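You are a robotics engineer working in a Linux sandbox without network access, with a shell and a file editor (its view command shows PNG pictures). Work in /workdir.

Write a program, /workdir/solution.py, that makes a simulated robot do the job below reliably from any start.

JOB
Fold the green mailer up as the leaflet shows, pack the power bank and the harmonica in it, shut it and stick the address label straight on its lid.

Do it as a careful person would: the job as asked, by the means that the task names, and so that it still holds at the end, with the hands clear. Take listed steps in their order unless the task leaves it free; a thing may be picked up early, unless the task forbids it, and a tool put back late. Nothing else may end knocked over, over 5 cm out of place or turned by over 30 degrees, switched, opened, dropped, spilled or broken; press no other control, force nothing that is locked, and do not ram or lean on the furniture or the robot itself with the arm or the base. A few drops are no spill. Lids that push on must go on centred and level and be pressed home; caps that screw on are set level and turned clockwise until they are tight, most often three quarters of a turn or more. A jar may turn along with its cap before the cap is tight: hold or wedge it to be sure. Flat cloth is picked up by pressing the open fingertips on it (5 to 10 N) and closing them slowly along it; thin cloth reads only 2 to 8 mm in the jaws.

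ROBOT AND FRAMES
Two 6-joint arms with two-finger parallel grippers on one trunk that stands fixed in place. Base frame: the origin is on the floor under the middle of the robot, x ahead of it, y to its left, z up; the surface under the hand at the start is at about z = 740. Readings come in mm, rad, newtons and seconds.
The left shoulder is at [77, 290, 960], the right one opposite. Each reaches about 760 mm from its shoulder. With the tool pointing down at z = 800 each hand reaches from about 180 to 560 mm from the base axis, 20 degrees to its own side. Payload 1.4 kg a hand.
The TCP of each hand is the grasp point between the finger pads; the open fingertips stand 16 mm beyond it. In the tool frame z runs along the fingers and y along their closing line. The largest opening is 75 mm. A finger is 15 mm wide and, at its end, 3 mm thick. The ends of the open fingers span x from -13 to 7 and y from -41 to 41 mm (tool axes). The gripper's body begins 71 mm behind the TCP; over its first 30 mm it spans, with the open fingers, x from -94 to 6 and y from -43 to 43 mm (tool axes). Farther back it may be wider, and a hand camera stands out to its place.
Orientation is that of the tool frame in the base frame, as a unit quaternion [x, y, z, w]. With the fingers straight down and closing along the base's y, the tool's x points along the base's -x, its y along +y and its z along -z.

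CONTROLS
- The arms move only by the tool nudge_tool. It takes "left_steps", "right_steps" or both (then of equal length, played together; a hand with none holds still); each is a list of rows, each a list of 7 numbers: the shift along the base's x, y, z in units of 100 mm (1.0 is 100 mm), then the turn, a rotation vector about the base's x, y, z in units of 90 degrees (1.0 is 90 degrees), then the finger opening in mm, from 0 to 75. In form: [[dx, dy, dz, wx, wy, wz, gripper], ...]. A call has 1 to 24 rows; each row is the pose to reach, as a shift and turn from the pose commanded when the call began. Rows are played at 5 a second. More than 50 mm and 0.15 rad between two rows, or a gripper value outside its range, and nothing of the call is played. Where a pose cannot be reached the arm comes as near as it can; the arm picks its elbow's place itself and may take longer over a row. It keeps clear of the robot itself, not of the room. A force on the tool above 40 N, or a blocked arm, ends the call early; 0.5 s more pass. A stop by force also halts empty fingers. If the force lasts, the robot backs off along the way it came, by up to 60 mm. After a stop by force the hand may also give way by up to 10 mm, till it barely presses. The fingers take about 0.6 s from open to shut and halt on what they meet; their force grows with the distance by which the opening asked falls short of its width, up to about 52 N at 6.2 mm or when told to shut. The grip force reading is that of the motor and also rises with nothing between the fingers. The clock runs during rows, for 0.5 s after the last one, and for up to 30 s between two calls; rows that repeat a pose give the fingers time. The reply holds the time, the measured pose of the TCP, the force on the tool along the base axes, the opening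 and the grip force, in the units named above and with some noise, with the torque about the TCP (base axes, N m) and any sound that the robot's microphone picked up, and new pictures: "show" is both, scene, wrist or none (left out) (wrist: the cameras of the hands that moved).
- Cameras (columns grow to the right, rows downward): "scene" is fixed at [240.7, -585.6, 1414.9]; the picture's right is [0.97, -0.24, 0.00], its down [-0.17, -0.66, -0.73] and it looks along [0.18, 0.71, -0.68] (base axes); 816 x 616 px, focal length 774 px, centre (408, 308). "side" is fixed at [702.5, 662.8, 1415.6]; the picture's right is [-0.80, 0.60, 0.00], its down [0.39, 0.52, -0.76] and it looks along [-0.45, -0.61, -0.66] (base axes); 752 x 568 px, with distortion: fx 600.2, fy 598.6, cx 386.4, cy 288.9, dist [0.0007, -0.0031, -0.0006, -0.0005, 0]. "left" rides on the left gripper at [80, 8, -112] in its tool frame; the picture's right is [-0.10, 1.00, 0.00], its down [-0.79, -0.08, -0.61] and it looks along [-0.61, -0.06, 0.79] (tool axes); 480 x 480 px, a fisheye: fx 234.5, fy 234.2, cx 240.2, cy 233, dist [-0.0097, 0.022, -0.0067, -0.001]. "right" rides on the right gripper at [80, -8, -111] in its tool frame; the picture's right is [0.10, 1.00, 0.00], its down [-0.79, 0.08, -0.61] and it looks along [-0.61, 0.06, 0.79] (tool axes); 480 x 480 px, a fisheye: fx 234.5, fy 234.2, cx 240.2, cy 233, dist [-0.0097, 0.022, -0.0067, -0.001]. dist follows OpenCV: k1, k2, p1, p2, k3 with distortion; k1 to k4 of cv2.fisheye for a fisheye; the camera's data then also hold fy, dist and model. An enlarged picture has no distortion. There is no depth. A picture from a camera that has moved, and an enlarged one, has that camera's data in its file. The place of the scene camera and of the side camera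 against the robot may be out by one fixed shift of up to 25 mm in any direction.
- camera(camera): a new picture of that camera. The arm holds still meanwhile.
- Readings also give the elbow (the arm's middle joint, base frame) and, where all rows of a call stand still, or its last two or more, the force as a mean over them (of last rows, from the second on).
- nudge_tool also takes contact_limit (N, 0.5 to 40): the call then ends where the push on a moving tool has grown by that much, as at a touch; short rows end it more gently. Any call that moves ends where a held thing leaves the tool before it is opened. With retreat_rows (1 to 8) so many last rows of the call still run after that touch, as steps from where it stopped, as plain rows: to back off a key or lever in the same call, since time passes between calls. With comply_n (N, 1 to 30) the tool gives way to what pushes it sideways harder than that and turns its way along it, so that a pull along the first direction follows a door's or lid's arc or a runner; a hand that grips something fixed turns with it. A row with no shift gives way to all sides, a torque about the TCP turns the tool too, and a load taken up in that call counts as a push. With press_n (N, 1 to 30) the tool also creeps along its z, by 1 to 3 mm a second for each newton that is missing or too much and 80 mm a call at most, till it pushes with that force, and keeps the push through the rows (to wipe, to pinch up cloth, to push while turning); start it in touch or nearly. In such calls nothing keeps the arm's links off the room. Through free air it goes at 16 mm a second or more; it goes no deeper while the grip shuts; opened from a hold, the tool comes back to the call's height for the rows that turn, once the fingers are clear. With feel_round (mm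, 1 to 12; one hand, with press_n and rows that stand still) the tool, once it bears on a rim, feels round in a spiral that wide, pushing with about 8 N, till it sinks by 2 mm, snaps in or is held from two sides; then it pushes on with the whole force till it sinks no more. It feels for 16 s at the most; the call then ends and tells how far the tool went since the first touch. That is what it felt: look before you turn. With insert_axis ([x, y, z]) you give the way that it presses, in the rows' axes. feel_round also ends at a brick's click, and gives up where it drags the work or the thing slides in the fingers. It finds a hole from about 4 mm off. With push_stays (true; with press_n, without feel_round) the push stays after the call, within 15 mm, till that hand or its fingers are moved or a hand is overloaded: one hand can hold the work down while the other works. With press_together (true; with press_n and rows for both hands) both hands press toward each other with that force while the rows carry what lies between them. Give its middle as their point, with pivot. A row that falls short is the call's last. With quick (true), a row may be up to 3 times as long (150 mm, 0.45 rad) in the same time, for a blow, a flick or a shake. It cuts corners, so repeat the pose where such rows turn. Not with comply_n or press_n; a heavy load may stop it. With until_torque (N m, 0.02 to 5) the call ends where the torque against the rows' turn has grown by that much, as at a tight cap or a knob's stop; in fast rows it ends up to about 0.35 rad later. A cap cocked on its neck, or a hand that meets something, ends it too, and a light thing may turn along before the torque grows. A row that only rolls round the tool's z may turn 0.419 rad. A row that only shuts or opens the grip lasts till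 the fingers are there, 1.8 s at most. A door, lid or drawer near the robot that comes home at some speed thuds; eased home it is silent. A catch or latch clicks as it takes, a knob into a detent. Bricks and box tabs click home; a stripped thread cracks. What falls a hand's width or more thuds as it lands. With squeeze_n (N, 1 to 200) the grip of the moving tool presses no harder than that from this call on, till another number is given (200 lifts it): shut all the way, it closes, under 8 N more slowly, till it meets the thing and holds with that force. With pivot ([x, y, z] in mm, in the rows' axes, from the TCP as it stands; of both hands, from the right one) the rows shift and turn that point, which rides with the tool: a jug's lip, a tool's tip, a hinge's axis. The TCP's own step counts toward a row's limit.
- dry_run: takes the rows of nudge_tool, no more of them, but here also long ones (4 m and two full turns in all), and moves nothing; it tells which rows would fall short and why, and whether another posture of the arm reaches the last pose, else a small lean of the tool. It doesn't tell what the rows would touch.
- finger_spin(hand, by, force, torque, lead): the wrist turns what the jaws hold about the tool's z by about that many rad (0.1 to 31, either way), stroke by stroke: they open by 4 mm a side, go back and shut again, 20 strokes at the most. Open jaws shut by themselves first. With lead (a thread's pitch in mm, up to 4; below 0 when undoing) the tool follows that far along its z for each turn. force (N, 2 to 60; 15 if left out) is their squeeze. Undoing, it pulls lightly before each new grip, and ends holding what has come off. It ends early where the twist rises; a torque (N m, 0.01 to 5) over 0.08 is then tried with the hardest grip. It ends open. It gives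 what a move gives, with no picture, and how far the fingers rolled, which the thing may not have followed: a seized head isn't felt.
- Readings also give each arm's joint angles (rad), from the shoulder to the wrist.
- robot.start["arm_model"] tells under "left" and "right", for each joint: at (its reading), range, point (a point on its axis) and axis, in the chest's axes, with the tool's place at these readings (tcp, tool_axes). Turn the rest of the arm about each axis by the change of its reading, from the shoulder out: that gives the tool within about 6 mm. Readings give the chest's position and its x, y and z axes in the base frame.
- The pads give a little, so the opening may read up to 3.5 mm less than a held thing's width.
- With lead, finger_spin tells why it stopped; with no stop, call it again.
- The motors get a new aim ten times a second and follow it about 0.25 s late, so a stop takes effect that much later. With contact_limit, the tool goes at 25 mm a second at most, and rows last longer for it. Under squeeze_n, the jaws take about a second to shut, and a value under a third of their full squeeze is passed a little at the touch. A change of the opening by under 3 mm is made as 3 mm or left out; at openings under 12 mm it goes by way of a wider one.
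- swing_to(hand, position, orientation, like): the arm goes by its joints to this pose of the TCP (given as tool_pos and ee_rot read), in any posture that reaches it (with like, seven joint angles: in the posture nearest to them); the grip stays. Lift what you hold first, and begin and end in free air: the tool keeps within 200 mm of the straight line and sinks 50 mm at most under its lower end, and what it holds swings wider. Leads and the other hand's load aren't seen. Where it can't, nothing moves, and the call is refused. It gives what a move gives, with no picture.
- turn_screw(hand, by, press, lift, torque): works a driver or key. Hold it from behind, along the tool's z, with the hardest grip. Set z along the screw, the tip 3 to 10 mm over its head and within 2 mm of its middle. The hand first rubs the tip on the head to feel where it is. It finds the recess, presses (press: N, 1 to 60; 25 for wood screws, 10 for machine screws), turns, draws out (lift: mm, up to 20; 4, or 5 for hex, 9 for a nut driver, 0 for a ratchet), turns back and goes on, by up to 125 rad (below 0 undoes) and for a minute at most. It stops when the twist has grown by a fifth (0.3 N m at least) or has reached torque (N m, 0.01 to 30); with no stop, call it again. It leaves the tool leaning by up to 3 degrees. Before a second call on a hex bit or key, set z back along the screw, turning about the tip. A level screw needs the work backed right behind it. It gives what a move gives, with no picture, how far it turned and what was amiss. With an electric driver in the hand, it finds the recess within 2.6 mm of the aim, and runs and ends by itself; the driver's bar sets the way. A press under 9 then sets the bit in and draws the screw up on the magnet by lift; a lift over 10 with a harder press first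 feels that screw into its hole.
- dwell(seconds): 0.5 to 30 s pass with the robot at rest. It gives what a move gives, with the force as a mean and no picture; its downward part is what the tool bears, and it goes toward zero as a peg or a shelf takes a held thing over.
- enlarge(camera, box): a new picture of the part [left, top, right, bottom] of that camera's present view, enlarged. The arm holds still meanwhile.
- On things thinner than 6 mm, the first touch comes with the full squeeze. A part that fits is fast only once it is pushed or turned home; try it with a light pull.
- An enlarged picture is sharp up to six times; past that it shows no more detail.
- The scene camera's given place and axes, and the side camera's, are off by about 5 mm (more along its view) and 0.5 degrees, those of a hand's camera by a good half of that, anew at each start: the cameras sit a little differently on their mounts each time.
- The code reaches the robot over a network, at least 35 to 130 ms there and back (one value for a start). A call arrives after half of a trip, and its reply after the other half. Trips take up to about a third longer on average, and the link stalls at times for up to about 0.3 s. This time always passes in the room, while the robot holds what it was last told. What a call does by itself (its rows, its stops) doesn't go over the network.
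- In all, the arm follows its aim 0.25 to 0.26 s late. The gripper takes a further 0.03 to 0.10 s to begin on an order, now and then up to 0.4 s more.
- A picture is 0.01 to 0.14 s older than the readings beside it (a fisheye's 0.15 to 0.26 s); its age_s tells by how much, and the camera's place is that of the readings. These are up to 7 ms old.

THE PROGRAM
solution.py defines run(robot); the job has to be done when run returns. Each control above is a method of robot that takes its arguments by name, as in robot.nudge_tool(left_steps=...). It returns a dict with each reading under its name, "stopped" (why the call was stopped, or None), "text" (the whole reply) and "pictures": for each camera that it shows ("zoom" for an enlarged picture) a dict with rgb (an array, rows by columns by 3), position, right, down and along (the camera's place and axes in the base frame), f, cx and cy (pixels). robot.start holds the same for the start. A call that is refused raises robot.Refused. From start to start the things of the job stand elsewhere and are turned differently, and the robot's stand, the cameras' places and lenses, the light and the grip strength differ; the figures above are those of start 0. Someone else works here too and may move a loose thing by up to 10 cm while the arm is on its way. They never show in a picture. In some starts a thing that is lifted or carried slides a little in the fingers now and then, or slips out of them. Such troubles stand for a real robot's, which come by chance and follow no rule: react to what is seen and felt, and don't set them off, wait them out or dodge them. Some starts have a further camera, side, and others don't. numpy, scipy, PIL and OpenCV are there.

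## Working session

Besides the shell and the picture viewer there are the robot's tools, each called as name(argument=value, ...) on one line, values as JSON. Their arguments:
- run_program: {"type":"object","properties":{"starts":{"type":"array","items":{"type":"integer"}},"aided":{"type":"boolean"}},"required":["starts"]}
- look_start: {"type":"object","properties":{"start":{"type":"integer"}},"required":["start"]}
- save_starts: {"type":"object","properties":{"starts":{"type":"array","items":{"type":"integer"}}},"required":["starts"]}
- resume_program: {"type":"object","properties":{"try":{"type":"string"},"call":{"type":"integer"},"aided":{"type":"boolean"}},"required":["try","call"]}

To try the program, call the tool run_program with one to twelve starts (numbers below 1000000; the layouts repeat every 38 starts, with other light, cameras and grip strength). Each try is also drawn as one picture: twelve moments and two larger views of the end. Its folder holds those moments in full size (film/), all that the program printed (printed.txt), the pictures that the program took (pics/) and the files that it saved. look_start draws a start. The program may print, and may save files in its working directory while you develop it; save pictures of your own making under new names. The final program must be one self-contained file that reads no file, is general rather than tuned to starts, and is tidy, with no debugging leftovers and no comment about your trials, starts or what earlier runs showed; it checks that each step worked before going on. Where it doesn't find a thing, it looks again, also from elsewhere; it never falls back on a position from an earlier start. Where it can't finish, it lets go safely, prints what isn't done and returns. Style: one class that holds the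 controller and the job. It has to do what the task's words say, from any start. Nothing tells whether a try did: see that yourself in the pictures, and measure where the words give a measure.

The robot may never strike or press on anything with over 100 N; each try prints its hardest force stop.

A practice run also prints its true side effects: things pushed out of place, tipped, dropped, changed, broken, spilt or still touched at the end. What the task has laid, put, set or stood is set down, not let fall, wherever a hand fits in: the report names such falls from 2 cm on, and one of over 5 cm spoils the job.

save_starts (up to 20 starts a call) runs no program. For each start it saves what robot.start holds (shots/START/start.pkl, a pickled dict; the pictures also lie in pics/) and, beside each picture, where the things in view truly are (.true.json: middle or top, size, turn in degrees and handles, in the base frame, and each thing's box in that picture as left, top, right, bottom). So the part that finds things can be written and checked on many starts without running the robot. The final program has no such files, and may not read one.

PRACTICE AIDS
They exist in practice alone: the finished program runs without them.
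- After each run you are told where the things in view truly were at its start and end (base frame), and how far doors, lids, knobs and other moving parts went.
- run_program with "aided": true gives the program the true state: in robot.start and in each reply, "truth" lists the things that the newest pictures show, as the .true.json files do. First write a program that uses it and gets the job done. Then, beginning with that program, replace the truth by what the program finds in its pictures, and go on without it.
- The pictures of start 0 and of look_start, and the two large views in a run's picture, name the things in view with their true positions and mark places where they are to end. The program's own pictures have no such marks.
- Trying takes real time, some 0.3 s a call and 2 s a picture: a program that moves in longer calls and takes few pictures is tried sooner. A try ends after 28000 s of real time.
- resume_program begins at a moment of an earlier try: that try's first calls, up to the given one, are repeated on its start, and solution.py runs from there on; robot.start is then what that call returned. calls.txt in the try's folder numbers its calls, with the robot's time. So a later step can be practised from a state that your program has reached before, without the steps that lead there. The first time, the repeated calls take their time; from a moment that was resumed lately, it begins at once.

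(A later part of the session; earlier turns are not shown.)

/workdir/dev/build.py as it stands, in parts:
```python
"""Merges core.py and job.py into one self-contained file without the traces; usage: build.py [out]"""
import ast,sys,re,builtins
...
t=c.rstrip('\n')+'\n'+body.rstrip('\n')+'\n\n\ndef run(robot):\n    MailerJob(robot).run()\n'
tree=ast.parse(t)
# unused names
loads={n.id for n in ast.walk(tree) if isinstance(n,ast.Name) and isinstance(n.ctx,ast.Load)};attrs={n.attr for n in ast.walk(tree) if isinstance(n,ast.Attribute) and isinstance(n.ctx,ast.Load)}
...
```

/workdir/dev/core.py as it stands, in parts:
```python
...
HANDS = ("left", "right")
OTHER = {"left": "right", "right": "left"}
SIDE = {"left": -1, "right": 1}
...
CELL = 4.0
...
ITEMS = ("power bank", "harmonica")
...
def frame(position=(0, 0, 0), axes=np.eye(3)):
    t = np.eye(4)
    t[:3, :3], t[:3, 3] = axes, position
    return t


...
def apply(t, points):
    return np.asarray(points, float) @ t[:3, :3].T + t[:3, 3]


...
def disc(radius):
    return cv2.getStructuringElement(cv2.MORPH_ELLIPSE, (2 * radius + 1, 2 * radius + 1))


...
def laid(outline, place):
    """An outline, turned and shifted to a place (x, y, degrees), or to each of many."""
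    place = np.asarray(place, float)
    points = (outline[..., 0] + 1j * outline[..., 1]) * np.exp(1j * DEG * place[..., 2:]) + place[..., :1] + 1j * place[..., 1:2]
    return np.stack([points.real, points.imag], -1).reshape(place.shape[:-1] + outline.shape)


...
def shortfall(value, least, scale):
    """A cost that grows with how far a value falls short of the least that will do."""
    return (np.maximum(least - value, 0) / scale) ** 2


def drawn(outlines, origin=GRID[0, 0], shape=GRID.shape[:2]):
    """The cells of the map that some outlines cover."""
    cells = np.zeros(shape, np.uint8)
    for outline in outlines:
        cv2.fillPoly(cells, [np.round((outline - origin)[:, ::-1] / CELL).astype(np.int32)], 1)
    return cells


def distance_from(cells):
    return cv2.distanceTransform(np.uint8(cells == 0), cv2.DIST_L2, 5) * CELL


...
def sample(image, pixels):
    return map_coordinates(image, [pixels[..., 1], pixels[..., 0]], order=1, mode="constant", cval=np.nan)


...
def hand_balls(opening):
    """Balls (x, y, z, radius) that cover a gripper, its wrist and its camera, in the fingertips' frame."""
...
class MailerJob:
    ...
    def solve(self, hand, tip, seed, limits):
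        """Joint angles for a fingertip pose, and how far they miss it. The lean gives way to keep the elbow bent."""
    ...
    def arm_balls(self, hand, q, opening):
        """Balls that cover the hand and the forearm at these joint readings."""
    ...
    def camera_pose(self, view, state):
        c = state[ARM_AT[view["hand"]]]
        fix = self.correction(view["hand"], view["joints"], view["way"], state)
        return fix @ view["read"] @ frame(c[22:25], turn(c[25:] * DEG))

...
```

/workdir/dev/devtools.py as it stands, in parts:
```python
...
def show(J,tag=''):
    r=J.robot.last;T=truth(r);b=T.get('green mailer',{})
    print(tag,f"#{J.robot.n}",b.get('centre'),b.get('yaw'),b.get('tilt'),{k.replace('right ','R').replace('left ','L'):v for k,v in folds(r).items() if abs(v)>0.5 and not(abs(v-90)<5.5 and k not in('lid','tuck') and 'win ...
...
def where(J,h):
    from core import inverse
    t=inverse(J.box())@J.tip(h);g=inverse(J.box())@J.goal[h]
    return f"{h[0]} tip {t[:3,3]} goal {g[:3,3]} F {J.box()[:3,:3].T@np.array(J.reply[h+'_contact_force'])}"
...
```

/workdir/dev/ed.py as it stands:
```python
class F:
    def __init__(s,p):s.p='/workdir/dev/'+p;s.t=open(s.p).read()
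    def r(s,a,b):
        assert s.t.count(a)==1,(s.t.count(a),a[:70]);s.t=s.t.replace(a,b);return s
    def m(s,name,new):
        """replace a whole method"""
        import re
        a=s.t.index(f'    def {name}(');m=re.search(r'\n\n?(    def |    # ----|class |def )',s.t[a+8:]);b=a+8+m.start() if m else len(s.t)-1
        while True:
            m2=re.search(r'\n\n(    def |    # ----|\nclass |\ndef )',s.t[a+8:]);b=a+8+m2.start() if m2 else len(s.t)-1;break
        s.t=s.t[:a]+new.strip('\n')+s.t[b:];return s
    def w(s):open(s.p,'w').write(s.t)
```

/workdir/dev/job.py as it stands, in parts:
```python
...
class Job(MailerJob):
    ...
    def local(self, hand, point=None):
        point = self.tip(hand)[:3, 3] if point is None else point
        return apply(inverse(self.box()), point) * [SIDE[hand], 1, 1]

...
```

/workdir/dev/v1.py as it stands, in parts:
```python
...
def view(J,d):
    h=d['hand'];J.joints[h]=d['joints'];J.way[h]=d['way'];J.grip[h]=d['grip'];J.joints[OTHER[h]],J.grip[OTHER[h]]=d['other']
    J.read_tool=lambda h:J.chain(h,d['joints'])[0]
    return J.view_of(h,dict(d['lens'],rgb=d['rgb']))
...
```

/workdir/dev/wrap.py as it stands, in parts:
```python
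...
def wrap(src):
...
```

```bash
cd /workdir/dev; cp core.py core_v13.py; cp job.py job_v13.py; cp final.py final_v13.py; python - <<'E'
from ed import F
c=F('core.py')
c.r('''    best, radius = (-1, None), int(max(np.linalg.norm(np.vstack(layer[1]), axis=1).max() for layer in layers) / CELL) + 2
    for yaw in yaws:
''','''    best = (-1, None)
    radius = int(max(np.linalg.norm(np.vstack(layer[1]), axis=1).max() for layer in layers) / CELL) + 2
    corner, shape = -radius * CELL, (2 * radius + 1,) * 2
    for yaw in yaws:
''')
c.r('''            filled, left_out = (drawn([laid(outline, (0, 0, yaw)) for outline in part], -radius * CELL, (2 * radius + 1,) * 2)
                                for part in outlines)
''','''            filled, left_out = (drawn([laid(line, (0, 0, yaw)) for line in part], corner, shape) for part in outlines)
''')
c.r('''    """For rays (3 x n) from an eye: one over the distance to the nearest of some panels, and whether a cut edge is hit."""
    nearest, edge = (np.zeros(rays.shape[1], np.float32), np.zeros(rays.shape[1], bool)) if behind is None else map(np.copy, behind)
''','''    """For rays (3 x n) from an eye: one over the distance to the nearest panel, and whether a cut edge is hit."""
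    nearest, edge = map(np.copy, behind or (np.zeros(rays.shape[1], np.float32), np.zeros(rays.shape[1], bool)))
''')
c.r('''            q, miss = min((q, miss), self.solve(hand, target, np.r_[q[0], 0.3, 1.9, 0, 1.57, 0], limits), key=lambda found: found[1])
''','''            afresh = self.solve(hand, target, np.r_[q[0], 0.3, 1.9, 0, 1.57, 0], limits)
            q, miss = min((q, miss), afresh, key=lambda found: found[1])
''')
c.r('''        own, other = hand_balls(round(self.grip[hand])), self.arm_balls(OTHER[hand], self.joints[OTHER[hand]], self.grip[OTHER[hand]])
''','''        own = hand_balls(round(self.grip[hand]))
        other = self.arm_balls(OTHER[hand], self.joints[OTHER[hand]], self.grip[OTHER[hand]])
''')
c.r('''        good &= sample(np.float32(view["masked"]), found + 3 * normal) * (sample(view["light"], found + 3 * normal) < 70) == 0
''','''        outside = found + 3 * normal
        good &= sample(np.float32(view["masked"]), outside) * (sample(view["light"], outside) < 70) == 0
''')
c.r('''        camera, (red, green, blue) = self.camera_pose(view, self.state), cv2.split(cv2.GaussianBlur(np.float32(view["rgb"]), (0, 0), 0.7))
        face = view["face"]
        bright, warm = (cv2.morphologyEx(image, cv2.MORPH_TOPHAT, disc(3)) for image in (red, np.log((red + 6) / (green + 6))))
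''','''        camera, face = self.camera_pose(view, self.state), view["face"]
        red, green, blue = cv2.split(cv2.GaussianBlur(np.float32(view["rgb"]), (0, 0), 0.7))
        bright = cv2.morphologyEx(red, cv2.MORPH_TOPHAT, disc(3))
        warm = cv2.morphologyEx(np.log((red + 6) / (green + 6)), cv2.MORPH_TOPHAT, disc(3))
''')
c.r('''        image = {"power bank": 0.4 * np.clip(pale, 0, 3), "harmonica": 0.8''','''        image = {"power bank": 0.4 * np.clip(pale, 0, 3),
                 "harmonica": 0.8''')
c.r('''            flat = (ways * [a, b])[:, None, None] + across[:, None, None] * np.linspace(0, 1, 8)[:, None, None] + ways[:, None, None] * offsets[:, None]
            heights = np.where((beyond < 0) & (name == "power bank"), foot, top)[:, None, None, None] + 0 * flat[..., :1]
''','''            sides = (ways * [a, b])[:, None, None] + across[:, None, None] * np.linspace(0, 1, 8)[:, None, None]
            flat = sides + ways[:, None, None] * offsets[:, None]
            levels = np.where((beyond < 0) & (name == "power bank"), foot, top)
            heights = levels[:, None, None, None] + 0 * flat[..., :1]
''')
c.r('"""Joint angles within limits for a fingertip pose, and how far they miss it. The lean gives way to keep the elbow bent."""','"""Joint angles for a fingertip pose, and how far they miss it. The lean gives way to keep the elbow bent."""')
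c.r('"""Fits a thing\'s outline to a picture. Returns its place and how high it seems to stand, or None if it is not there."""','"""Fits a thing\'s outline to a picture: its place and how high it seems to stand, or None if it is absent."""')
c.r('"""Even steps from the hand\'s last goal through the given poses. In a wide turn the hand turns as its joints lead it."""','"""Even steps from the hand\'s last goal through the given poses. In a wide turn the joints lead the hand."""')
c.w()
j=F('job.py')
j.r('''        room, items = distance_from(blocked) - distance_from(1 - blocked), distance_from(drawn(map(self.footprint, ITEMS)))
''','''        room = distance_from(blocked) - distance_from(1 - blocked)
        items = distance_from(drawn(map(self.footprint, ITEMS)))
''')
j.r('''        left, right = ((cost + shortfall(-np.linalg.norm(world - self.model[hand]["point"][0, :2], axis=-1), -500, 25)).max(0) for hand in HANDS)
''','''        reaches = (np.linalg.norm(world - self.model[hand]["point"][0, :2], axis=-1) for hand in HANDS)
        left, right = ((cost + shortfall(-reach, -500, 25)).max(0) for reach in reaches)
''')
j.r('''                poses[hand], pulls[hand] = poses[hand][-1:], [np.clip(pulls[hand][-1] + 0.15 * misses[hand], -0.6 * force, 0.6 * force)]
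''','''                poses[hand] = poses[hand][-1:]
                pulls[hand] = [np.clip(pulls[hand][-1] + 0.15 * misses[hand], -0.6 * force, 0.6 * force)]
''')
j.r('''            x, y, z = self.local(hand, apply(frames[name], [np.interp(angle, [60, 120], [131, 124]) * SIDE[hand], 163, -off]))
''','''            out = np.interp(angle, [60, 120], [131, 124])
            x, y, z = self.local(hand, apply(frames[name], [out * SIDE[hand], 163, -off]))
''')
j.r("# The room that each stage needs when the right hand does it: left, right, near, far and lowest height, in the mailer's frame.","# The room that a stage needs if the right hand does it: left, right, near, far, lowest height, in the mailer's frame.")
j.w()
E
grep -n 'behind' core.py | head; grep -n '"""Looks for a thing from one\|"""One hand steers the tuck\|"""The best place for the mailer\|"""Pulls a thing toward' core.py job.py; grep -n -B8 -A8 'out = np.interp(angle' job.py; grep -n -B12 -A22 ' sides = (ways' core.py
```

```text
284:def cast(frames, names, eye, rays, behind=None):
286:    nearest, edge = map(np.copy, behind or (np.zeros(rays.shape[1], np.float32), np.zeros(rays.shape[1], bool)))
334:        self.views, self.table_colour, self.table, self.behind = [], {}, None, None
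462:        """Updates how far each joint rests behind its aim, from a move through free air."""
745:    def agreement(self, lines, state, names=NAMES, behind=itertools.repeat(None)):
748:        for (eye, rays, face, edge), rest in zip(lines, behind):
771:            behind = [cast(frames, [other for other in NAMES if other not in moving], *line[:2]) for line in lines]
776:                return self.agreement(lines, trial, moving, behind) - trust * doubt
job.py:281:        """Looks for a thing from one place after another, and in the end makes do with the best that all pictures show."""
job.py:320:        """The best place for the mailer in a stage that a hand does, its cost, and the cells that the stage takes up."""
job.py:456:        """Pulls a thing toward the robot with the open fingers if it is too far out to be taken, and tells whether it was."""
job.py:941:        """One hand steers the tuck flap in while the other bears on the lid near its hinge, then presses the lid home."""
881-    def fold_wing(self, hand):
882-        """Rolls a wing onto the lid with one finger while the other backs the lid, and pinches the crease."""
883-        name = f"{hand} wing"
884-        lean = 11 * (self.fold(name) < 20)
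885-
886-        def row(angle, back=0.0):
887-            frames = self.folded({name: angle, "lid": self.fold("lid") + np.interp(angle, [-5, 15, 55, 85], [0, lean, lean, 0])})
888-            off, *attitude = between(angle, [(0, 5, 0, 50, 0), (70, 4, 0, 56, 0), (100, 2, 0, 60, 0), (150, 1.5, 0, 64, 0)])
889:            out = np.interp(angle, [60, 120], [131, 124])
890-            x, y, z = self.local(hand, apply(frames[name], [out * SIDE[hand], 163, -off]))
891-            lid = self.local(hand, apply(frames["lid"], [0, 160, -1.5]))[1]
892-            opening = np.clip(lid + np.interp(angle, [105, 135], [12, 0]) - y, 0, 68)
893-            way = frames[name][:3, 2] if angle < 100 else self.toward(hand, [-1, 0, 0])
894-            return self.at(hand, (x, y + opening / 2, z), *attitude) @ frame([0, 0, -back]), opening, way, 0
895-
896-        first = self.fold(name) - 20
897-        self.move(hand, row(first, 60)[0], opening=0)
887-                 "harmonica": 0.8 * np.clip(pale, -0.25, 1.5) + np.clip(2 * light, 2.2, 4) * 0.7,
888-                 "label": np.clip(light, 0, 1.4) + 0.8 * np.clip(pale, 0, 1)}[name]
889-        image = np.where(view["masked"] & (view["light"] < 80), np.nan, image)
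890-        ways = np.repeat([(1, 0), (-1, 0), (0, 1), (0, -1)], 2, 0)
891-        across = abs(ways[:, ::-1]) * [a - 5, b - 5] * np.tile([-1, 1], 4)[:, None]
892-        middles = ways * [a, b] + across / 2
893-        for reach in (12, 7, 5):
894-            to_camera = inverse(camera) @ placed(place, rise)
895-            eye = inverse(to_camera)[:3, 3]
896-            beyond = ((middles - eye[:2]) * ways).sum(1)
897-            slopes = np.c_[ways, (middles[:, 0] * ways[:, 1] - middles[:, 1] * ways[:, 0]) * DEG, beyond / (eye[2] - top)]
898-            offsets = np.arange(-reach - 1.5, reach + 1.6, 0.5)
899:            sides = (ways * [a, b])[:, None, None] + across[:, None, None] * np.linspace(0, 1, 8)[:, None, None]
900-            flat = sides + ways[:, None, None] * offsets[:, None]
901-            levels = np.where((beyond < 0) & (name == "power bank"), foot, top)
902-            heights = levels[:, None, None, None] + 0 * flat[..., :1]
903-            profiles = sample(image, project(view["lens"], apply(to_camera, np.concatenate([flat, heights], -1))))
904-            seen = np.isfinite(profiles).all(2, keepdims=True)
905-            profile = np.where(seen, profiles, 0).sum(1) / np.maximum(seen.sum(1), 1)
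906-            drops = profile[:, :-6] - profile[:, 6:]
907-            good = drops.max(1) > 0.15
908-            weights = np.maximum(drops - 0.8 * drops.max(1, keepdims=True), 1e-9)
909-            found = weights @ offsets[3:-3] / weights.sum(1)
910-            if good.sum() < 6:
911-                return None
912-            stiff = 0.35 if name in ITEMS else 9
913-            step = np.linalg.lstsq(np.vstack([slopes[good], (0, 0, 0, stiff)]), np.r_[found[good], -stiff * rise], rcond=None)[0]
914-            place, rise = np.r_[laid(step[:2], place), place[2] + step[2]], rise + step[3]
915-        self.trace(name, None, drops.max(1).min(), found - slopes @ step, rise)
916-        glare = 0 if name in ITEMS else 2
917-        return (place, rise) if (np.sort(abs(found - slopes @ step - glare)[good])[-3:] < [3.6, 7, 8]).all() else None
```

```bash
cd /workdir/dev; export OMP_NUM_THREADS=1 OPENBLAS_NUM_THREADS=1; python - <<'E'
from ed import F
j=F('job.py')
j.r("Looks for a thing from one place after another, and in the end makes do with the best that all pictures show.","Looks for a thing from one place after another, and in the end takes the best that all pictures show.")
j.r("The best place for the mailer in a stage that a hand does, its cost, and the cells that the stage takes up.","The mailer's best place for a stage that a hand does, its cost, and the cells that the stage takes up.")
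j.r("Pulls a thing toward the robot with the open fingers if it is too far out to be taken, and tells whether it was.","Pulls a thing closer with the open fingers if it is too far out to be taken, and tells whether it was.")
j.r("One hand steers the tuck flap in while the other bears on the lid near its hinge, then presses the lid home.","One hand steers the tuck flap in while the other bears on the lid near its hinge, then presses it home.")
j.w()
t=open('build.py').read()
t=t.replace("tree=ast.parse(t)\n","import wrap\nt,stuck=wrap.wrap(t)\nfor l in stuck:print('stuck',l)\ntree=ast.parse(t)\n")
open('build.py','w').write(t)
E
python build.py; sed -n 211,228p core.py; grep -n 'outside' core.py; diff final_v13.py final.py | grep '^>' | cut -c3- | head -330
```

```text
undefined set() False lines 2206 longest 120 over120 0
def best_place(layers, yaws, allowed=True):
    """The score and place at which a pattern fits best. Each layer is (map, outlines it fills, outlines left out)."""
    best = (-1, None)
    radius = int(max(np.linalg.norm(np.vstack(layer[1]), axis=1).max() for layer in layers) / CELL) + 2
    corner, shape = -radius * CELL, (2 * radius + 1,) * 2
    for yaw in yaws:
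        scores = []
        for evidence, *outlines in layers:
            filled, left_out = (drawn([laid(line, (0, 0, yaw)) for line in part], corner, shape) for part in outlines)
            pattern = np.float32(filled > left_out)
            scores.append(cv2.filter2D(np.float32(evidence), -1, pattern / pattern.sum(), borderType=cv2.BORDER_CONSTANT))
        score = np.where(allowed, (np.mean(scores, 0) + np.min(scores, 0)) / 2, -1)
        if score.max() > best[0]:
            best = score.max(), np.r_[GRID[np.unravel_index(score.argmax(), score.shape)], yaw]
    return best


def best_rectangle(evidence, centre):
279:    outside = np.maximum(over, 0) + 1e-6 * (over == over.max(1, keepdims=True))
280:    gaps = np.linalg.norm(outside, axis=1) + np.minimum(over.max(1), 0) - balls[:, 3]
281:    return gaps, unit(outside * np.sign(local)) @ pose[:3, :3].T
674:        outside = found + 3 * normal
675:        good &= sample(np.float32(view["masked"]), outside) * (sample(view["light"], outside) < 70) == 0
# The room that a stage needs if the right hand does it: left, right, near, far, lowest height, in the mailer's frame.
    points = ((outline[..., 0] + 1j * outline[..., 1]) * np.exp(1j * DEG * place[..., 2:]) + place[..., :1]
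              + 1j * place[..., 1:2])
    best = (-1, None)
    radius = int(max(np.linalg.norm(np.vstack(layer[1]), axis=1).max() for layer in layers) / CELL) + 2
    corner, shape = -radius * CELL, (2 * radius + 1,) * 2
            filled, left_out = (drawn([laid(line, (0, 0, yaw)) for line in part], corner, shape) for part in outlines)
            scores.append(cv2.filter2D(np.float32(evidence), -1, pattern / pattern.sum(),
                                       borderType=cv2.BORDER_CONSTANT))
    balls += [(x, y, -depth, 10) for x in np.linspace(-85, -4, 6) for y in np.linspace(-wide, wide, 7)
              for depth in (81, 95)]
    """For rays (3 x n) from an eye: one over the distance to the nearest panel, and whether a cut edge is hit."""
    nearest, edge = map(np.copy, behind or (np.zeros(rays.shape[1], np.float32), np.zeros(rays.shape[1], bool)))
        """Joint angles for a fingertip pose, and how far they miss it. The lean gives way to keep the elbow bent."""
            afresh = self.solve(hand, target, np.r_[q[0], 0.3, 1.9, 0, 1.57, 0], limits)
            q, miss = min((q, miss), afresh, key=lambda found: found[1])
        return [(self.foot(hand, self.state) @ frame([-40, 0, 700]), np.array([214, 900, 206.0])),
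                *self.obstacles.values()]
            pose = frame(pose[:3, 3], turn(unit(lever) * min(-gaps[k] / np.linalg.norm(lever), 1.5 * DEG))
                         @ pose[:3, :3])
                result.append({hand: (last[hand] + share * (row[hand][0] - last[hand]), *row[hand][1:])
                               for hand in row})
        """Even steps from the hand's last goal through the given poses. In a wide turn the joints lead the hand."""
                stops[:0] = [frame(blend(last, pose, s)[:3, 3], self.chain(hand, first + s * way)[0][:3, :3])
                             for s in (0.25, 0.5, 0.75)]
                count = max(np.linalg.norm(stop[:3, 3] - last[:3, 3]) / step,
                            angle_between(last, stop) / min(0.12, step / 100), 1)
                result += [(blend(last, stop, s), opening, push)
                           for s in np.linspace(0, 1, int(np.ceil(count)) + 1)[1:]]
        own = hand_balls(round(self.grip[hand]))
        other = self.arm_balls(OTHER[hand], self.joints[OTHER[hand]], self.grip[OTHER[hand]])
            for pixel, size in zip(project(picture, local),
                                   (balls[:, 3] + 6) / np.linalg.norm(local, axis=1) * picture["f"]):
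        outside = found + 3 * normal
        good &= sample(np.float32(view["masked"]), outside) * (sample(view["light"], outside) < 70) == 0
                slopes = np.hstack([np.einsum("ni,nis->ns", pull, self.point_slopes(frames, points, owners)),
                                    by_camera])
        camera, face = self.camera_pose(view, self.state), view["face"]
        red, green, blue = cv2.split(cv2.GaussianBlur(np.float32(view["rgb"]), (0, 0), 0.7))
        bright = cv2.morphologyEx(red, cv2.MORPH_TOPHAT, disc(3))
        warm = cv2.morphologyEx(np.log((red + 6) / (green + 6)), cv2.MORPH_TOPHAT, disc(3))
        ridge = np.maximum((bright - 6) / 25 * (red > 0.9 * blue),
                           np.minimum(warm / 0.22 - 0.5, bright / 6 - 0.3) * (red > 0.72 * blue))
        edge = cv2.GaussianBlur(cv2.dilate(np.clip(ridge, 0, 1) * (cv2.blur(view["card"], (7, 7)) > 0.3), disc(1)),
                                (0, 0), 0.7)
        return camera[:3, 3], np.float32(rays), weight * face[chosen], weight * (3 * edge
                                                                                 + 0.3 * np.maximum(face, 0))[chosen]
            return self.agreement(lines, state) - (20 if held
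                                                   else 3) * np.linalg.norm((state - expected)[BOX_AT] * [1, 1, 2])
        trusts = {name: WORKED if abs(expected[k] - before[k]) > 2 else UNTOUCHED for name, k in FOLD_AT.items()
                  if name.split()[0] in sides}
        self.state = max(map(fitted, [climbed, expected] if abs(climbed - expected).max() > 5 else [climbed]),
                         key=worth)
        return {"table": lambda: within(pale, -1.5, 0.5, 0.2) * within(tint, -0.12, 0.1, 0.03)
                * within(light, 0.4, 9, 0.15),
                "edge": lambda: cv2.dilate(within(np.hypot(*np.gradient(np.log(light + 0.1))), 0.075, 9, 0.06),
                                           disc(3)),
                "steel": lambda: np.maximum(within(pale, 0.55, 2.4, 0.25), within(light, -9, 0.45, 0.15) * (pale < 2.4))
                * plain,
        layers = [(evidence, [inner], []), (-evidence, [self.outline(name, 28)], [self.outline(name, 12)]),
                  (-evidence, ends, [])]
        """Fits a thing's outline to a picture: its place and how high it seems to stand, or None if it is absent."""
        image = {"power bank": 0.4 * np.clip(pale, 0, 3),
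                 "harmonica": 0.8 * np.clip(pale, -0.25, 1.5) + np.clip(2 * light, 2.2, 4) * 0.7,
            slopes = np.c_[ways, (middles[:, 0] * ways[:, 1] - middles[:, 1] * ways[:, 0]) * DEG,
                           beyond / (eye[2] - top)]
            sides = (ways * [a, b])[:, None, None] + across[:, None, None] * np.linspace(0, 1, 8)[:, None, None]
            flat = sides + ways[:, None, None] * offsets[:, None]
            levels = np.where((beyond < 0) & (name == "power bank"), foot, top)
            heights = levels[:, None, None, None] + 0 * flat[..., :1]
            step = np.linalg.lstsq(np.vstack([slopes[good], (0, 0, 0, stiff)]), np.r_[found[good], -stiff * rise],
                                   rcond=None)[0]
        self.play({hand: self.track(hand, [pose], 3, push=-2 * UP)
                   + [(pose, 0, -f * UP) for f in (4, force / 2, force)]}, False)
                self.play({hand: [(pose, opening, way * push + side) for pose, opening, way, side in rows]},
                          False, rest=0)
        if not self.views or np.linalg.norm((place - self.state[BOX_AT]) * [1, 1, 4]) > (45 if len(self.views) > 4
                                                                                         else 110):
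            for pose in ((340, 90, 930, 175, 0, 0), (380, 50, 890, 95, -25, 12), (390, 330, 900, 255, -25, -8),
                         (300, 450, 910, 190, -5, -14)):
            for point, *attitude in (((-40, 10, 130), -80, 0, 0), ((40, 70, 60), -20, 10, -20),
                                     ((-20, 10, 55), -110, 25, -10),
                                     ((70, -30, 60), 0, 0, 5), ((20, 120, 60), -60, 10, -30),
                                     ((120, 70, 90), -90, 50, 0), READY):
        self.table_colour = {hand: self.learn_table([view for view in self.views if view["hand"] == hand])
                             for hand in HANDS}
        layers = [(table, [rectangle(-215, 215, -24, -4)], []),
                  ((white - table) / 2, [rectangle(-210, 210, 4, 36)], []),
        outline = (rectangle(-60 - margin, 60 + margin, -20 - margin, 100 + margin) if name == "label"
                   else self.outline(name, margin + 3))
        taken = self.behind | drawn([self.footprint(other, 10 if other in ITEMS else 70)
                                     for other in self.places if other != name])
        near = np.any([np.linalg.norm(GRID - self.camera_pose(view, self.state)[:2, 3], axis=2) < within
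                       for view in views], 0)
        """Looks for a thing from one place after another, and in the end takes the best that all pictures show."""
        return min((q - limits[:, 0]).min() / DEG - 1, (limits[:, 1] - q).min() / DEG - 1, q[2] / DEG - 50,
                   gap) - max(miss - 1, 0)
        """The mailer's best place for a stage that a hand does, its cost, and the cells that the stage takes up."""
        points = np.array([(*(a + s * (b - a)), z) for outline, z in zones
                           for a, b in zip(outline, np.roll(outline, 1, 0))
        places = np.stack(np.meshgrid(x + np.arange(-40, 81, 10), np.arange(-220, 181, 10), np.arange(-102, -77, 3)),
                          -1).reshape(-1, 3)
        cost = (shortfall(places[:, 0], x, 16) + ((places[:, 0] - x) / 50) ** 2 + (places[:, 1] / 110) ** 2
                + (places[:, 1] / 165) ** 8)
        return (places[best].astype(float), cost[best],
                drawn([laid(outline, places[best]) for outline, z in zones if z < 30]))
            centres = ends[0] + np.outer(shares, ends[1]
                                         - ends[0]) + np.outer(np.minimum(4 * np.minimum(shares, 1 - shares), 1), shift)
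                    + shortfall(centres[:, 0], 340, 40) + shortfall(-centres[:, 0], -480, 40)
                    + (centres[:, 1] / 300) ** 2
        rim = np.array([a + s * (b - a) for outline in BLANK for a, b in zip(outline, np.roll(outline, 1, 0))
                        for s in (0, 0.5)])
        room = distance_from(blocked) - distance_from(1 - blocked)
        items = distance_from(drawn(map(self.footprint, ITEMS)))
        reaches = (np.linalg.norm(world - self.model[hand]["point"][0, :2], axis=-1) for hand in HANDS)
        left, right = ((cost + shortfall(-reach, -500, 25)).max(0) for reach in reaches)
        cost += shortfall(np.linalg.norm(points[:, None] - points, axis=-1), 290,
                          130) + (((points[:, None] + points) / 300) ** 2).sum(-1) / 2
            self.play({hand: [(pose, 0, pull - force * UP) for pose, pull in zip(poses[hand], pulls[hand])]
                       for hand in HANDS}, False)
                poses[hand] = poses[hand][-1:]
                pulls[hand] = [np.clip(pulls[hand][-1] + 0.15 * misses[hand], -0.6 * force, 0.6 * force)]
                self.move(hand, frame(UP * 60) @ self.goal[hand],
                          self.upright(hand, [*self.goal[hand][:2, 3], TABLE + 170]), rest=2)
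        return max((min(self.ease_of(hand, frame(UP * z) @ self.grasp(place + [0, 0, flip], lean), 72) for z in (0, 90))
                    - abs(lean) / 10,
        """Pulls a thing closer with the open fingers if it is too far out to be taken, and tells whether it was."""
        length = next((length for length in range(30, 150, 15)
                       if self.best_grasp(name, leans, place + length * way)[0] > 8), 150)
        self.move(hand, frame((length - reach - 15) * way) @ pose, frame((length - reach - 15) * way + UP * 110) @ pose,
                  step=12, rest=2)
                pose = self.grasp([*self.places[name][:2], heading + wrapped(2 * (self.places[name][2] - heading)) / 2],
                                  lean)
                pose = self.grasp([*self.places[name][:2], heading + wrapped(2 * (self.places[name][2] - heading)) / 2],
                                  lean, TABLE + min(self.rise, 0))
            others = distance_from(drawn([self.footprint(other, 60 * (other == "label"))
                                          for other in self.places if other != name]))
            cost = (shortfall(gap, 78, 5) + shortfall(self.table, 60, 8) + shortfall(others, 75, 8)
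                    + shortfall(distance_from(self.behind), 95, 10)
                    + shortfall(GRID[..., 0], 330, 50)
                    + shortfall(-np.linalg.norm(GRID - [80, 290 * side], axis=2), -460, 30)
            spots = [np.r_[GRID[::4, ::4].reshape(-1, 2)[k], yaw] for k in cost.argsort(None)[:40:3]
                     for yaw in (45, 90, 135)]
                               if all(self.ease_of(hand, self.grasp(spot + [0, 0, flip], angle), 72) > 3
                                      for angle in (lean, lean_now))),
        rows = [(pose(x, -1), opening,
                 self.toward(hand, [np.interp(x, [100, 125], [-6, -1]), 0, np.interp(x, [105, 135], [-2, -4])]))
            return self.riding("back", self.at(other, (50, 150, CARD), -60, 15, -25), {"back": 0},
                               {"back": angle})[:3, 3]
        self.move(other, *[frame(on_lid(angle), axes) for angle in np.linspace(tilt + 10, 12, 4)], step=10,
                  free=False, rest=0)
                          (70, 140, 75, 5, -105, 48, -16), (100, 140, 75, 5, -118, 46, -28),
                          (125, 140, 74, 5, -130, 36, -38),
                 "front": [(-20, 140, -75, 12, -138, -8, -28), (10, 140, -75, 8, -140, -2, -32),
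                           (40, 140, -75, 5, -135, 12, -32),
                           (70, 140, -75, 5, -135, 26, -30), (100, 140, -75, 5, -135, 36, -22),
                           (125, 140, -74, 5, -138, 36, -10),
        self.sweep(hand, name, name, paths[wall], 165, 0.5, 2.5, 15, 175 if wall == "back"
                   and self.fold(name) < 25 else None)
        self.move(hand, self.goal[hand], opening=np.clip(self.reply[f"{hand}_opening"] + 12, 30, 75), rest=2,
                  free=False, squeeze_n=200)
        self.play({hand: self.track(hand, [grip], 6) + [(grip, 0, -force * share * UP) for share in (0.3, 0.6, 1)]},
                  False)
            return self.riding(name, self.at(hand, (99.9, 22, 28), -90, 0, -47), {"back": 90, name: 90},
                               {"back": wall, name: ear})
        pose = self.grasp([*laid(np.array([x, y]), self.state[BOX_AT]),
                           self.state[58] - 90 - SIDE[hand] * (heading + 90)], lean, TABLE + CARD + 1)
            return self.riding("tuck", self.at(hand, (55, 58.9, 204), 0, 25, 0), {"lid": 0, "tuck": 0},
                               {"lid": lid, "tuck": tuck})
        way = [(self.fold("lid"), self.fold("tuck") + lean, 0), (-5, 50, 2), (-22, 88, 4.5), (-40, 116, 6),
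               (-52, 130, 6),
            frames = self.folded({name: angle,
                                  "lid": self.fold("lid") + np.interp(angle, [-5, 15, 55, 85], [0, lean, lean, 0])})
            off, *attitude = between(angle,
                                     [(0, 5, 0, 50, 0), (70, 4, 0, 56, 0), (100, 2, 0, 60, 0), (150, 1.5, 0, 64, 0)])
            out = np.interp(angle, [60, 120], [131, 124])
            x, y, z = self.local(hand, apply(frames[name], [out * SIDE[hand], 163, -off]))
        """One hand steers the tuck flap in while the other bears on the lid near its hinge, then presses it home."""
        best = max(((slope, flip) for slope in (38, 44, 50, 56, 62, 70) for flip in (0, 1)),
                   key=lambda grip: ease(*grip))
            places = sorted((here + [x, y, yaw] for x in (0, 30) for y in (-80, -40, 0, 40)
                             for yaw in range(-20, 41, 5)),
            goal = next((place for place in places
                         if on_map(room, laid(rectangle(-105, 105, -60, 60), place)).min() > 90
            self.slide(np.linspace(here, goal, 16), {key: np.array([SIDE[key] * 80.0, 5]) for key in HANDS},
                       58.6, 11, 16)
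        self.move(hand, frame(UP * 25) @ self.label_pinch(label(), slope, flip, z=1) @ frame([0, 0, -60]),
                  opening=38, rest=2)
                              for z, opening in ((1, 30), (1, 24), (0, 16), (-2, 8), (-3, 0), (-3, 0), (-3, 0))]},
                      False)
            return self.label_pinch(place, slope, flip, 42 - np.cos(angles) @ [16, 28, 28],
                                    over + np.sin(angles) @ [16, 28, 28])
        self.move(hand, pose(slope + 4, slope + 5), pose(0.7 * slope, 0.5 * slope), pose(0.4 * slope, 0),
                  pose(8, 0), step=3, free=False)
        self.move(hand, frame(self.toward(hand, [0, -35, 6])) @ self.goal[hand], self.goal[hand] @ frame([0, 0, -80]),
                  step=4, free=False)
            for action in (self.put_back, self.drop,
                           lambda hand: self.move(hand, frame(UP * 40) @ self.goal[hand]), self.park):
        self.attempt("lift the back wall", self.beyond("back", 8), self.start_back, hand,
                     holder=(OTHER[hand], "middle"))
        self.attempt("raise the back wall", self.beyond("back", 30), self.sweep_back, hand, 97,
                     holder=(OTHER[hand], "middle"))
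        self.attempt("crease the front wall", self.beyond("front", 76), self.crease_front, "right",
                     holder=("left", "base"))
        self.attempt("crease the back wall", self.beyond("back", 70), self.sweep_back, "right", 162, 5,
                     holder=("left", "flap"))
            self.attempt(f"turn the {hand} {wall} ear in", self.beyond(f"{hand} {wall} ear", 70),
                         self.crease_ear, hand, wall,
            self.attempt(f"flatten the {hand} wing", lambda: self.fold(f"{hand} wing") < 6, self.straighten_wing,
                         hand, holder=holder)
            self.attempt(f"raise the {hand} side", self.beyond(f"{hand} outer", 14), self.start_side, hand,
                         holder=holder)
            self.attempt(f"latch the {hand} side", lambda: self.rolled(hand) and self.latched[hand] > 1,
                         self.roll_side, hand, holder=holder)
            self.attempt(f"fold the {hand} wing", self.beyond(f"{hand} wing", 76), self.fold_wing, hand,
                         holder=(OTHER[hand], "front"))
                  ("folding its sides", self.fold_sides), ("packing", self.pack_things),
                  ("shutting the lid", self.close_lid),
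```

```bash
cd /workdir/dev; for p in 'weight \* face\[chosen\]' '20 if held' '45 if len(self.views)' 'centres = ends\[0\]' 'cost += shortfall(np.linalg.norm(points' 'paths\[wall\], 165' 'return min((q - limits' ; do grep -n -B3 -A1 "$p" core.py job.py | cut -c1-190; echo; done; grep -n -B8 -A8 'return {"table": lambda' core.py
```

```text
core.py-740-        rays = camera[:3, :3] @ rays_through(view["lens"], np.c_[columns[chosen], rows[chosen]]).T
core.py-741-        weight = np.where(edge > 0.15, 1, 4)[chosen]
core.py-742-        face = face * (1 - edge)
core.py:743:        return camera[:3, 3], np.float32(rays), weight * face[chosen], weight * (3 * edge + 0.3 * np.maximum(face, 0))[chosen]
core.py-744-

core.py-799-            return state
core.py-800-
core.py-801-        def worth(state):
core.py:802:            return self.agreement(lines, state) - (20 if held else 3) * np.linalg.norm((state - expected)[BOX_AT] * [1, 1, 2])
core.py-803-

job.py-205-        if share < 0.45:
job.py-206-            return False
job.py-207-        place[2] = self.state[58] + wrapped(place[2] - self.state[58])
job.py:208:        if not self.views or np.linalg.norm((place - self.state[BOX_AT]) * [1, 1, 4]) > (45 if len(self.views) > 4 else 110):
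job.py-209-            self.state[BOX_AT] = place

job.py-348-    def route(self, goal):
job.py-349-        """Places, in small steps, by which the flat blank gets to a goal without touching anything."""
job.py-350-        def path(shift, spin, wait, shares):
job.py:351:            centres = ends[0] + np.outer(shares, ends[1] - ends[0]) + np.outer(np.minimum(4 * np.minimum(shares, 1 - shares), 1), shift)
job.py-352-            yaws = here[2] + spin * np.clip((shares - wait) / (1 - 2 * wait), 0, 1)

job.py-382-        reaches = (np.linalg.norm(world - self.model[hand]["point"][0, :2], axis=-1) for hand in HANDS)
job.py-383-        left, right = ((cost + shortfall(-reach, -500, 25)).max(0) for reach in reaches)
job.py-384-        cost = left[:, None] + right + shortfall((world[:, :, None, 1] - world[:, None, :, 1]).min(0), 170, 12)
job.py:385:        cost += shortfall(np.linalg.norm(points[:, None] - points, axis=-1), 290, 130) + (((points[:, None] + points) / 300) ** 2).sum(-1) / 2
job.py-386-        return dict(zip(HANDS, points[list(np.unravel_index(cost.argmin(), cost.shape))])), cost.min()

job.py-653-                           (70, 140, -75, 5, -135, 26, -30), (100, 140, -75, 5, -135, 36, -22), (125, 140, -74, 5, -138, 36, -10),
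job.py-654-                           (150, 140, -73, 5, -148, 36, 2), (168, 140, -73, 5, -152, 30, 12)]}
job.py-655-        name = f"{hand} {wall} ear"
job.py:656:        self.sweep(hand, name, name, paths[wall], 165, 0.5, 2.5, 15, 175 if wall == "back" and self.fold(name) < 25 else None)
job.py-657-

job.py-314-        q, miss = self.motors_for(hand, pose, self.joints[hand])
job.py-315-        limits, balls = self.model[hand]["range"], self.arm_balls(hand, q, opening)
job.py-316-        gap = min(block_gaps(block, balls)[0].min() for block in self.blocks(hand))
job.py:317:        return min((q - limits[:, 0]).min() / DEG - 1, (limits[:, 1] - q).min() / DEG - 1, q[2] / DEG - 50, gap) - max(miss - 1, 0)
job.py-318-

844-
845-    def colour(self, view, kind):
846-        """How far each pixel has a kind of colour, from 0 to 1."""
847-        def within(values, low, high, blur):
848-            return np.clip(np.minimum(values - low, high - values) / blur + 0.5, 0, 1)
849-
850-        pale, light = self.shades(view)
851-        tint, plain = view["tint"] - self.table_colour[view["hand"]][1], 1 - view["card"]
852:        return {"table": lambda: within(pale, -1.5, 0.5, 0.2) * within(tint, -0.12, 0.1, 0.03) * within(light, 0.4, 9, 0.15),
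853-                "edge": lambda: cv2.dilate(within(np.hypot(*np.gradient(np.log(light + 0.1))), 0.075, 9, 0.06), disc(3)),
854-                "steel": lambda: np.maximum(within(pale, 0.55, 2.4, 0.25), within(light, -9, 0.45, 0.15) * (pale < 2.4)) * plain,
855-                "blue": lambda: within(pale, 2.2, 99, 0.7) * plain * within(light, 0.35, 9, 0.1),
856-                "white": lambda: within(pale, 0.55, 2.3, 0.25) * within(light, 0.55, 9, 0.5) * plain,
857-                "dark": lambda: within(light, -9, 0.58, 0.15) * plain}[kind]()
858-
859-    def match_blank(self, view):
860-        """Where the flat blank fits a picture best, and the share of it that is seen there."""
```

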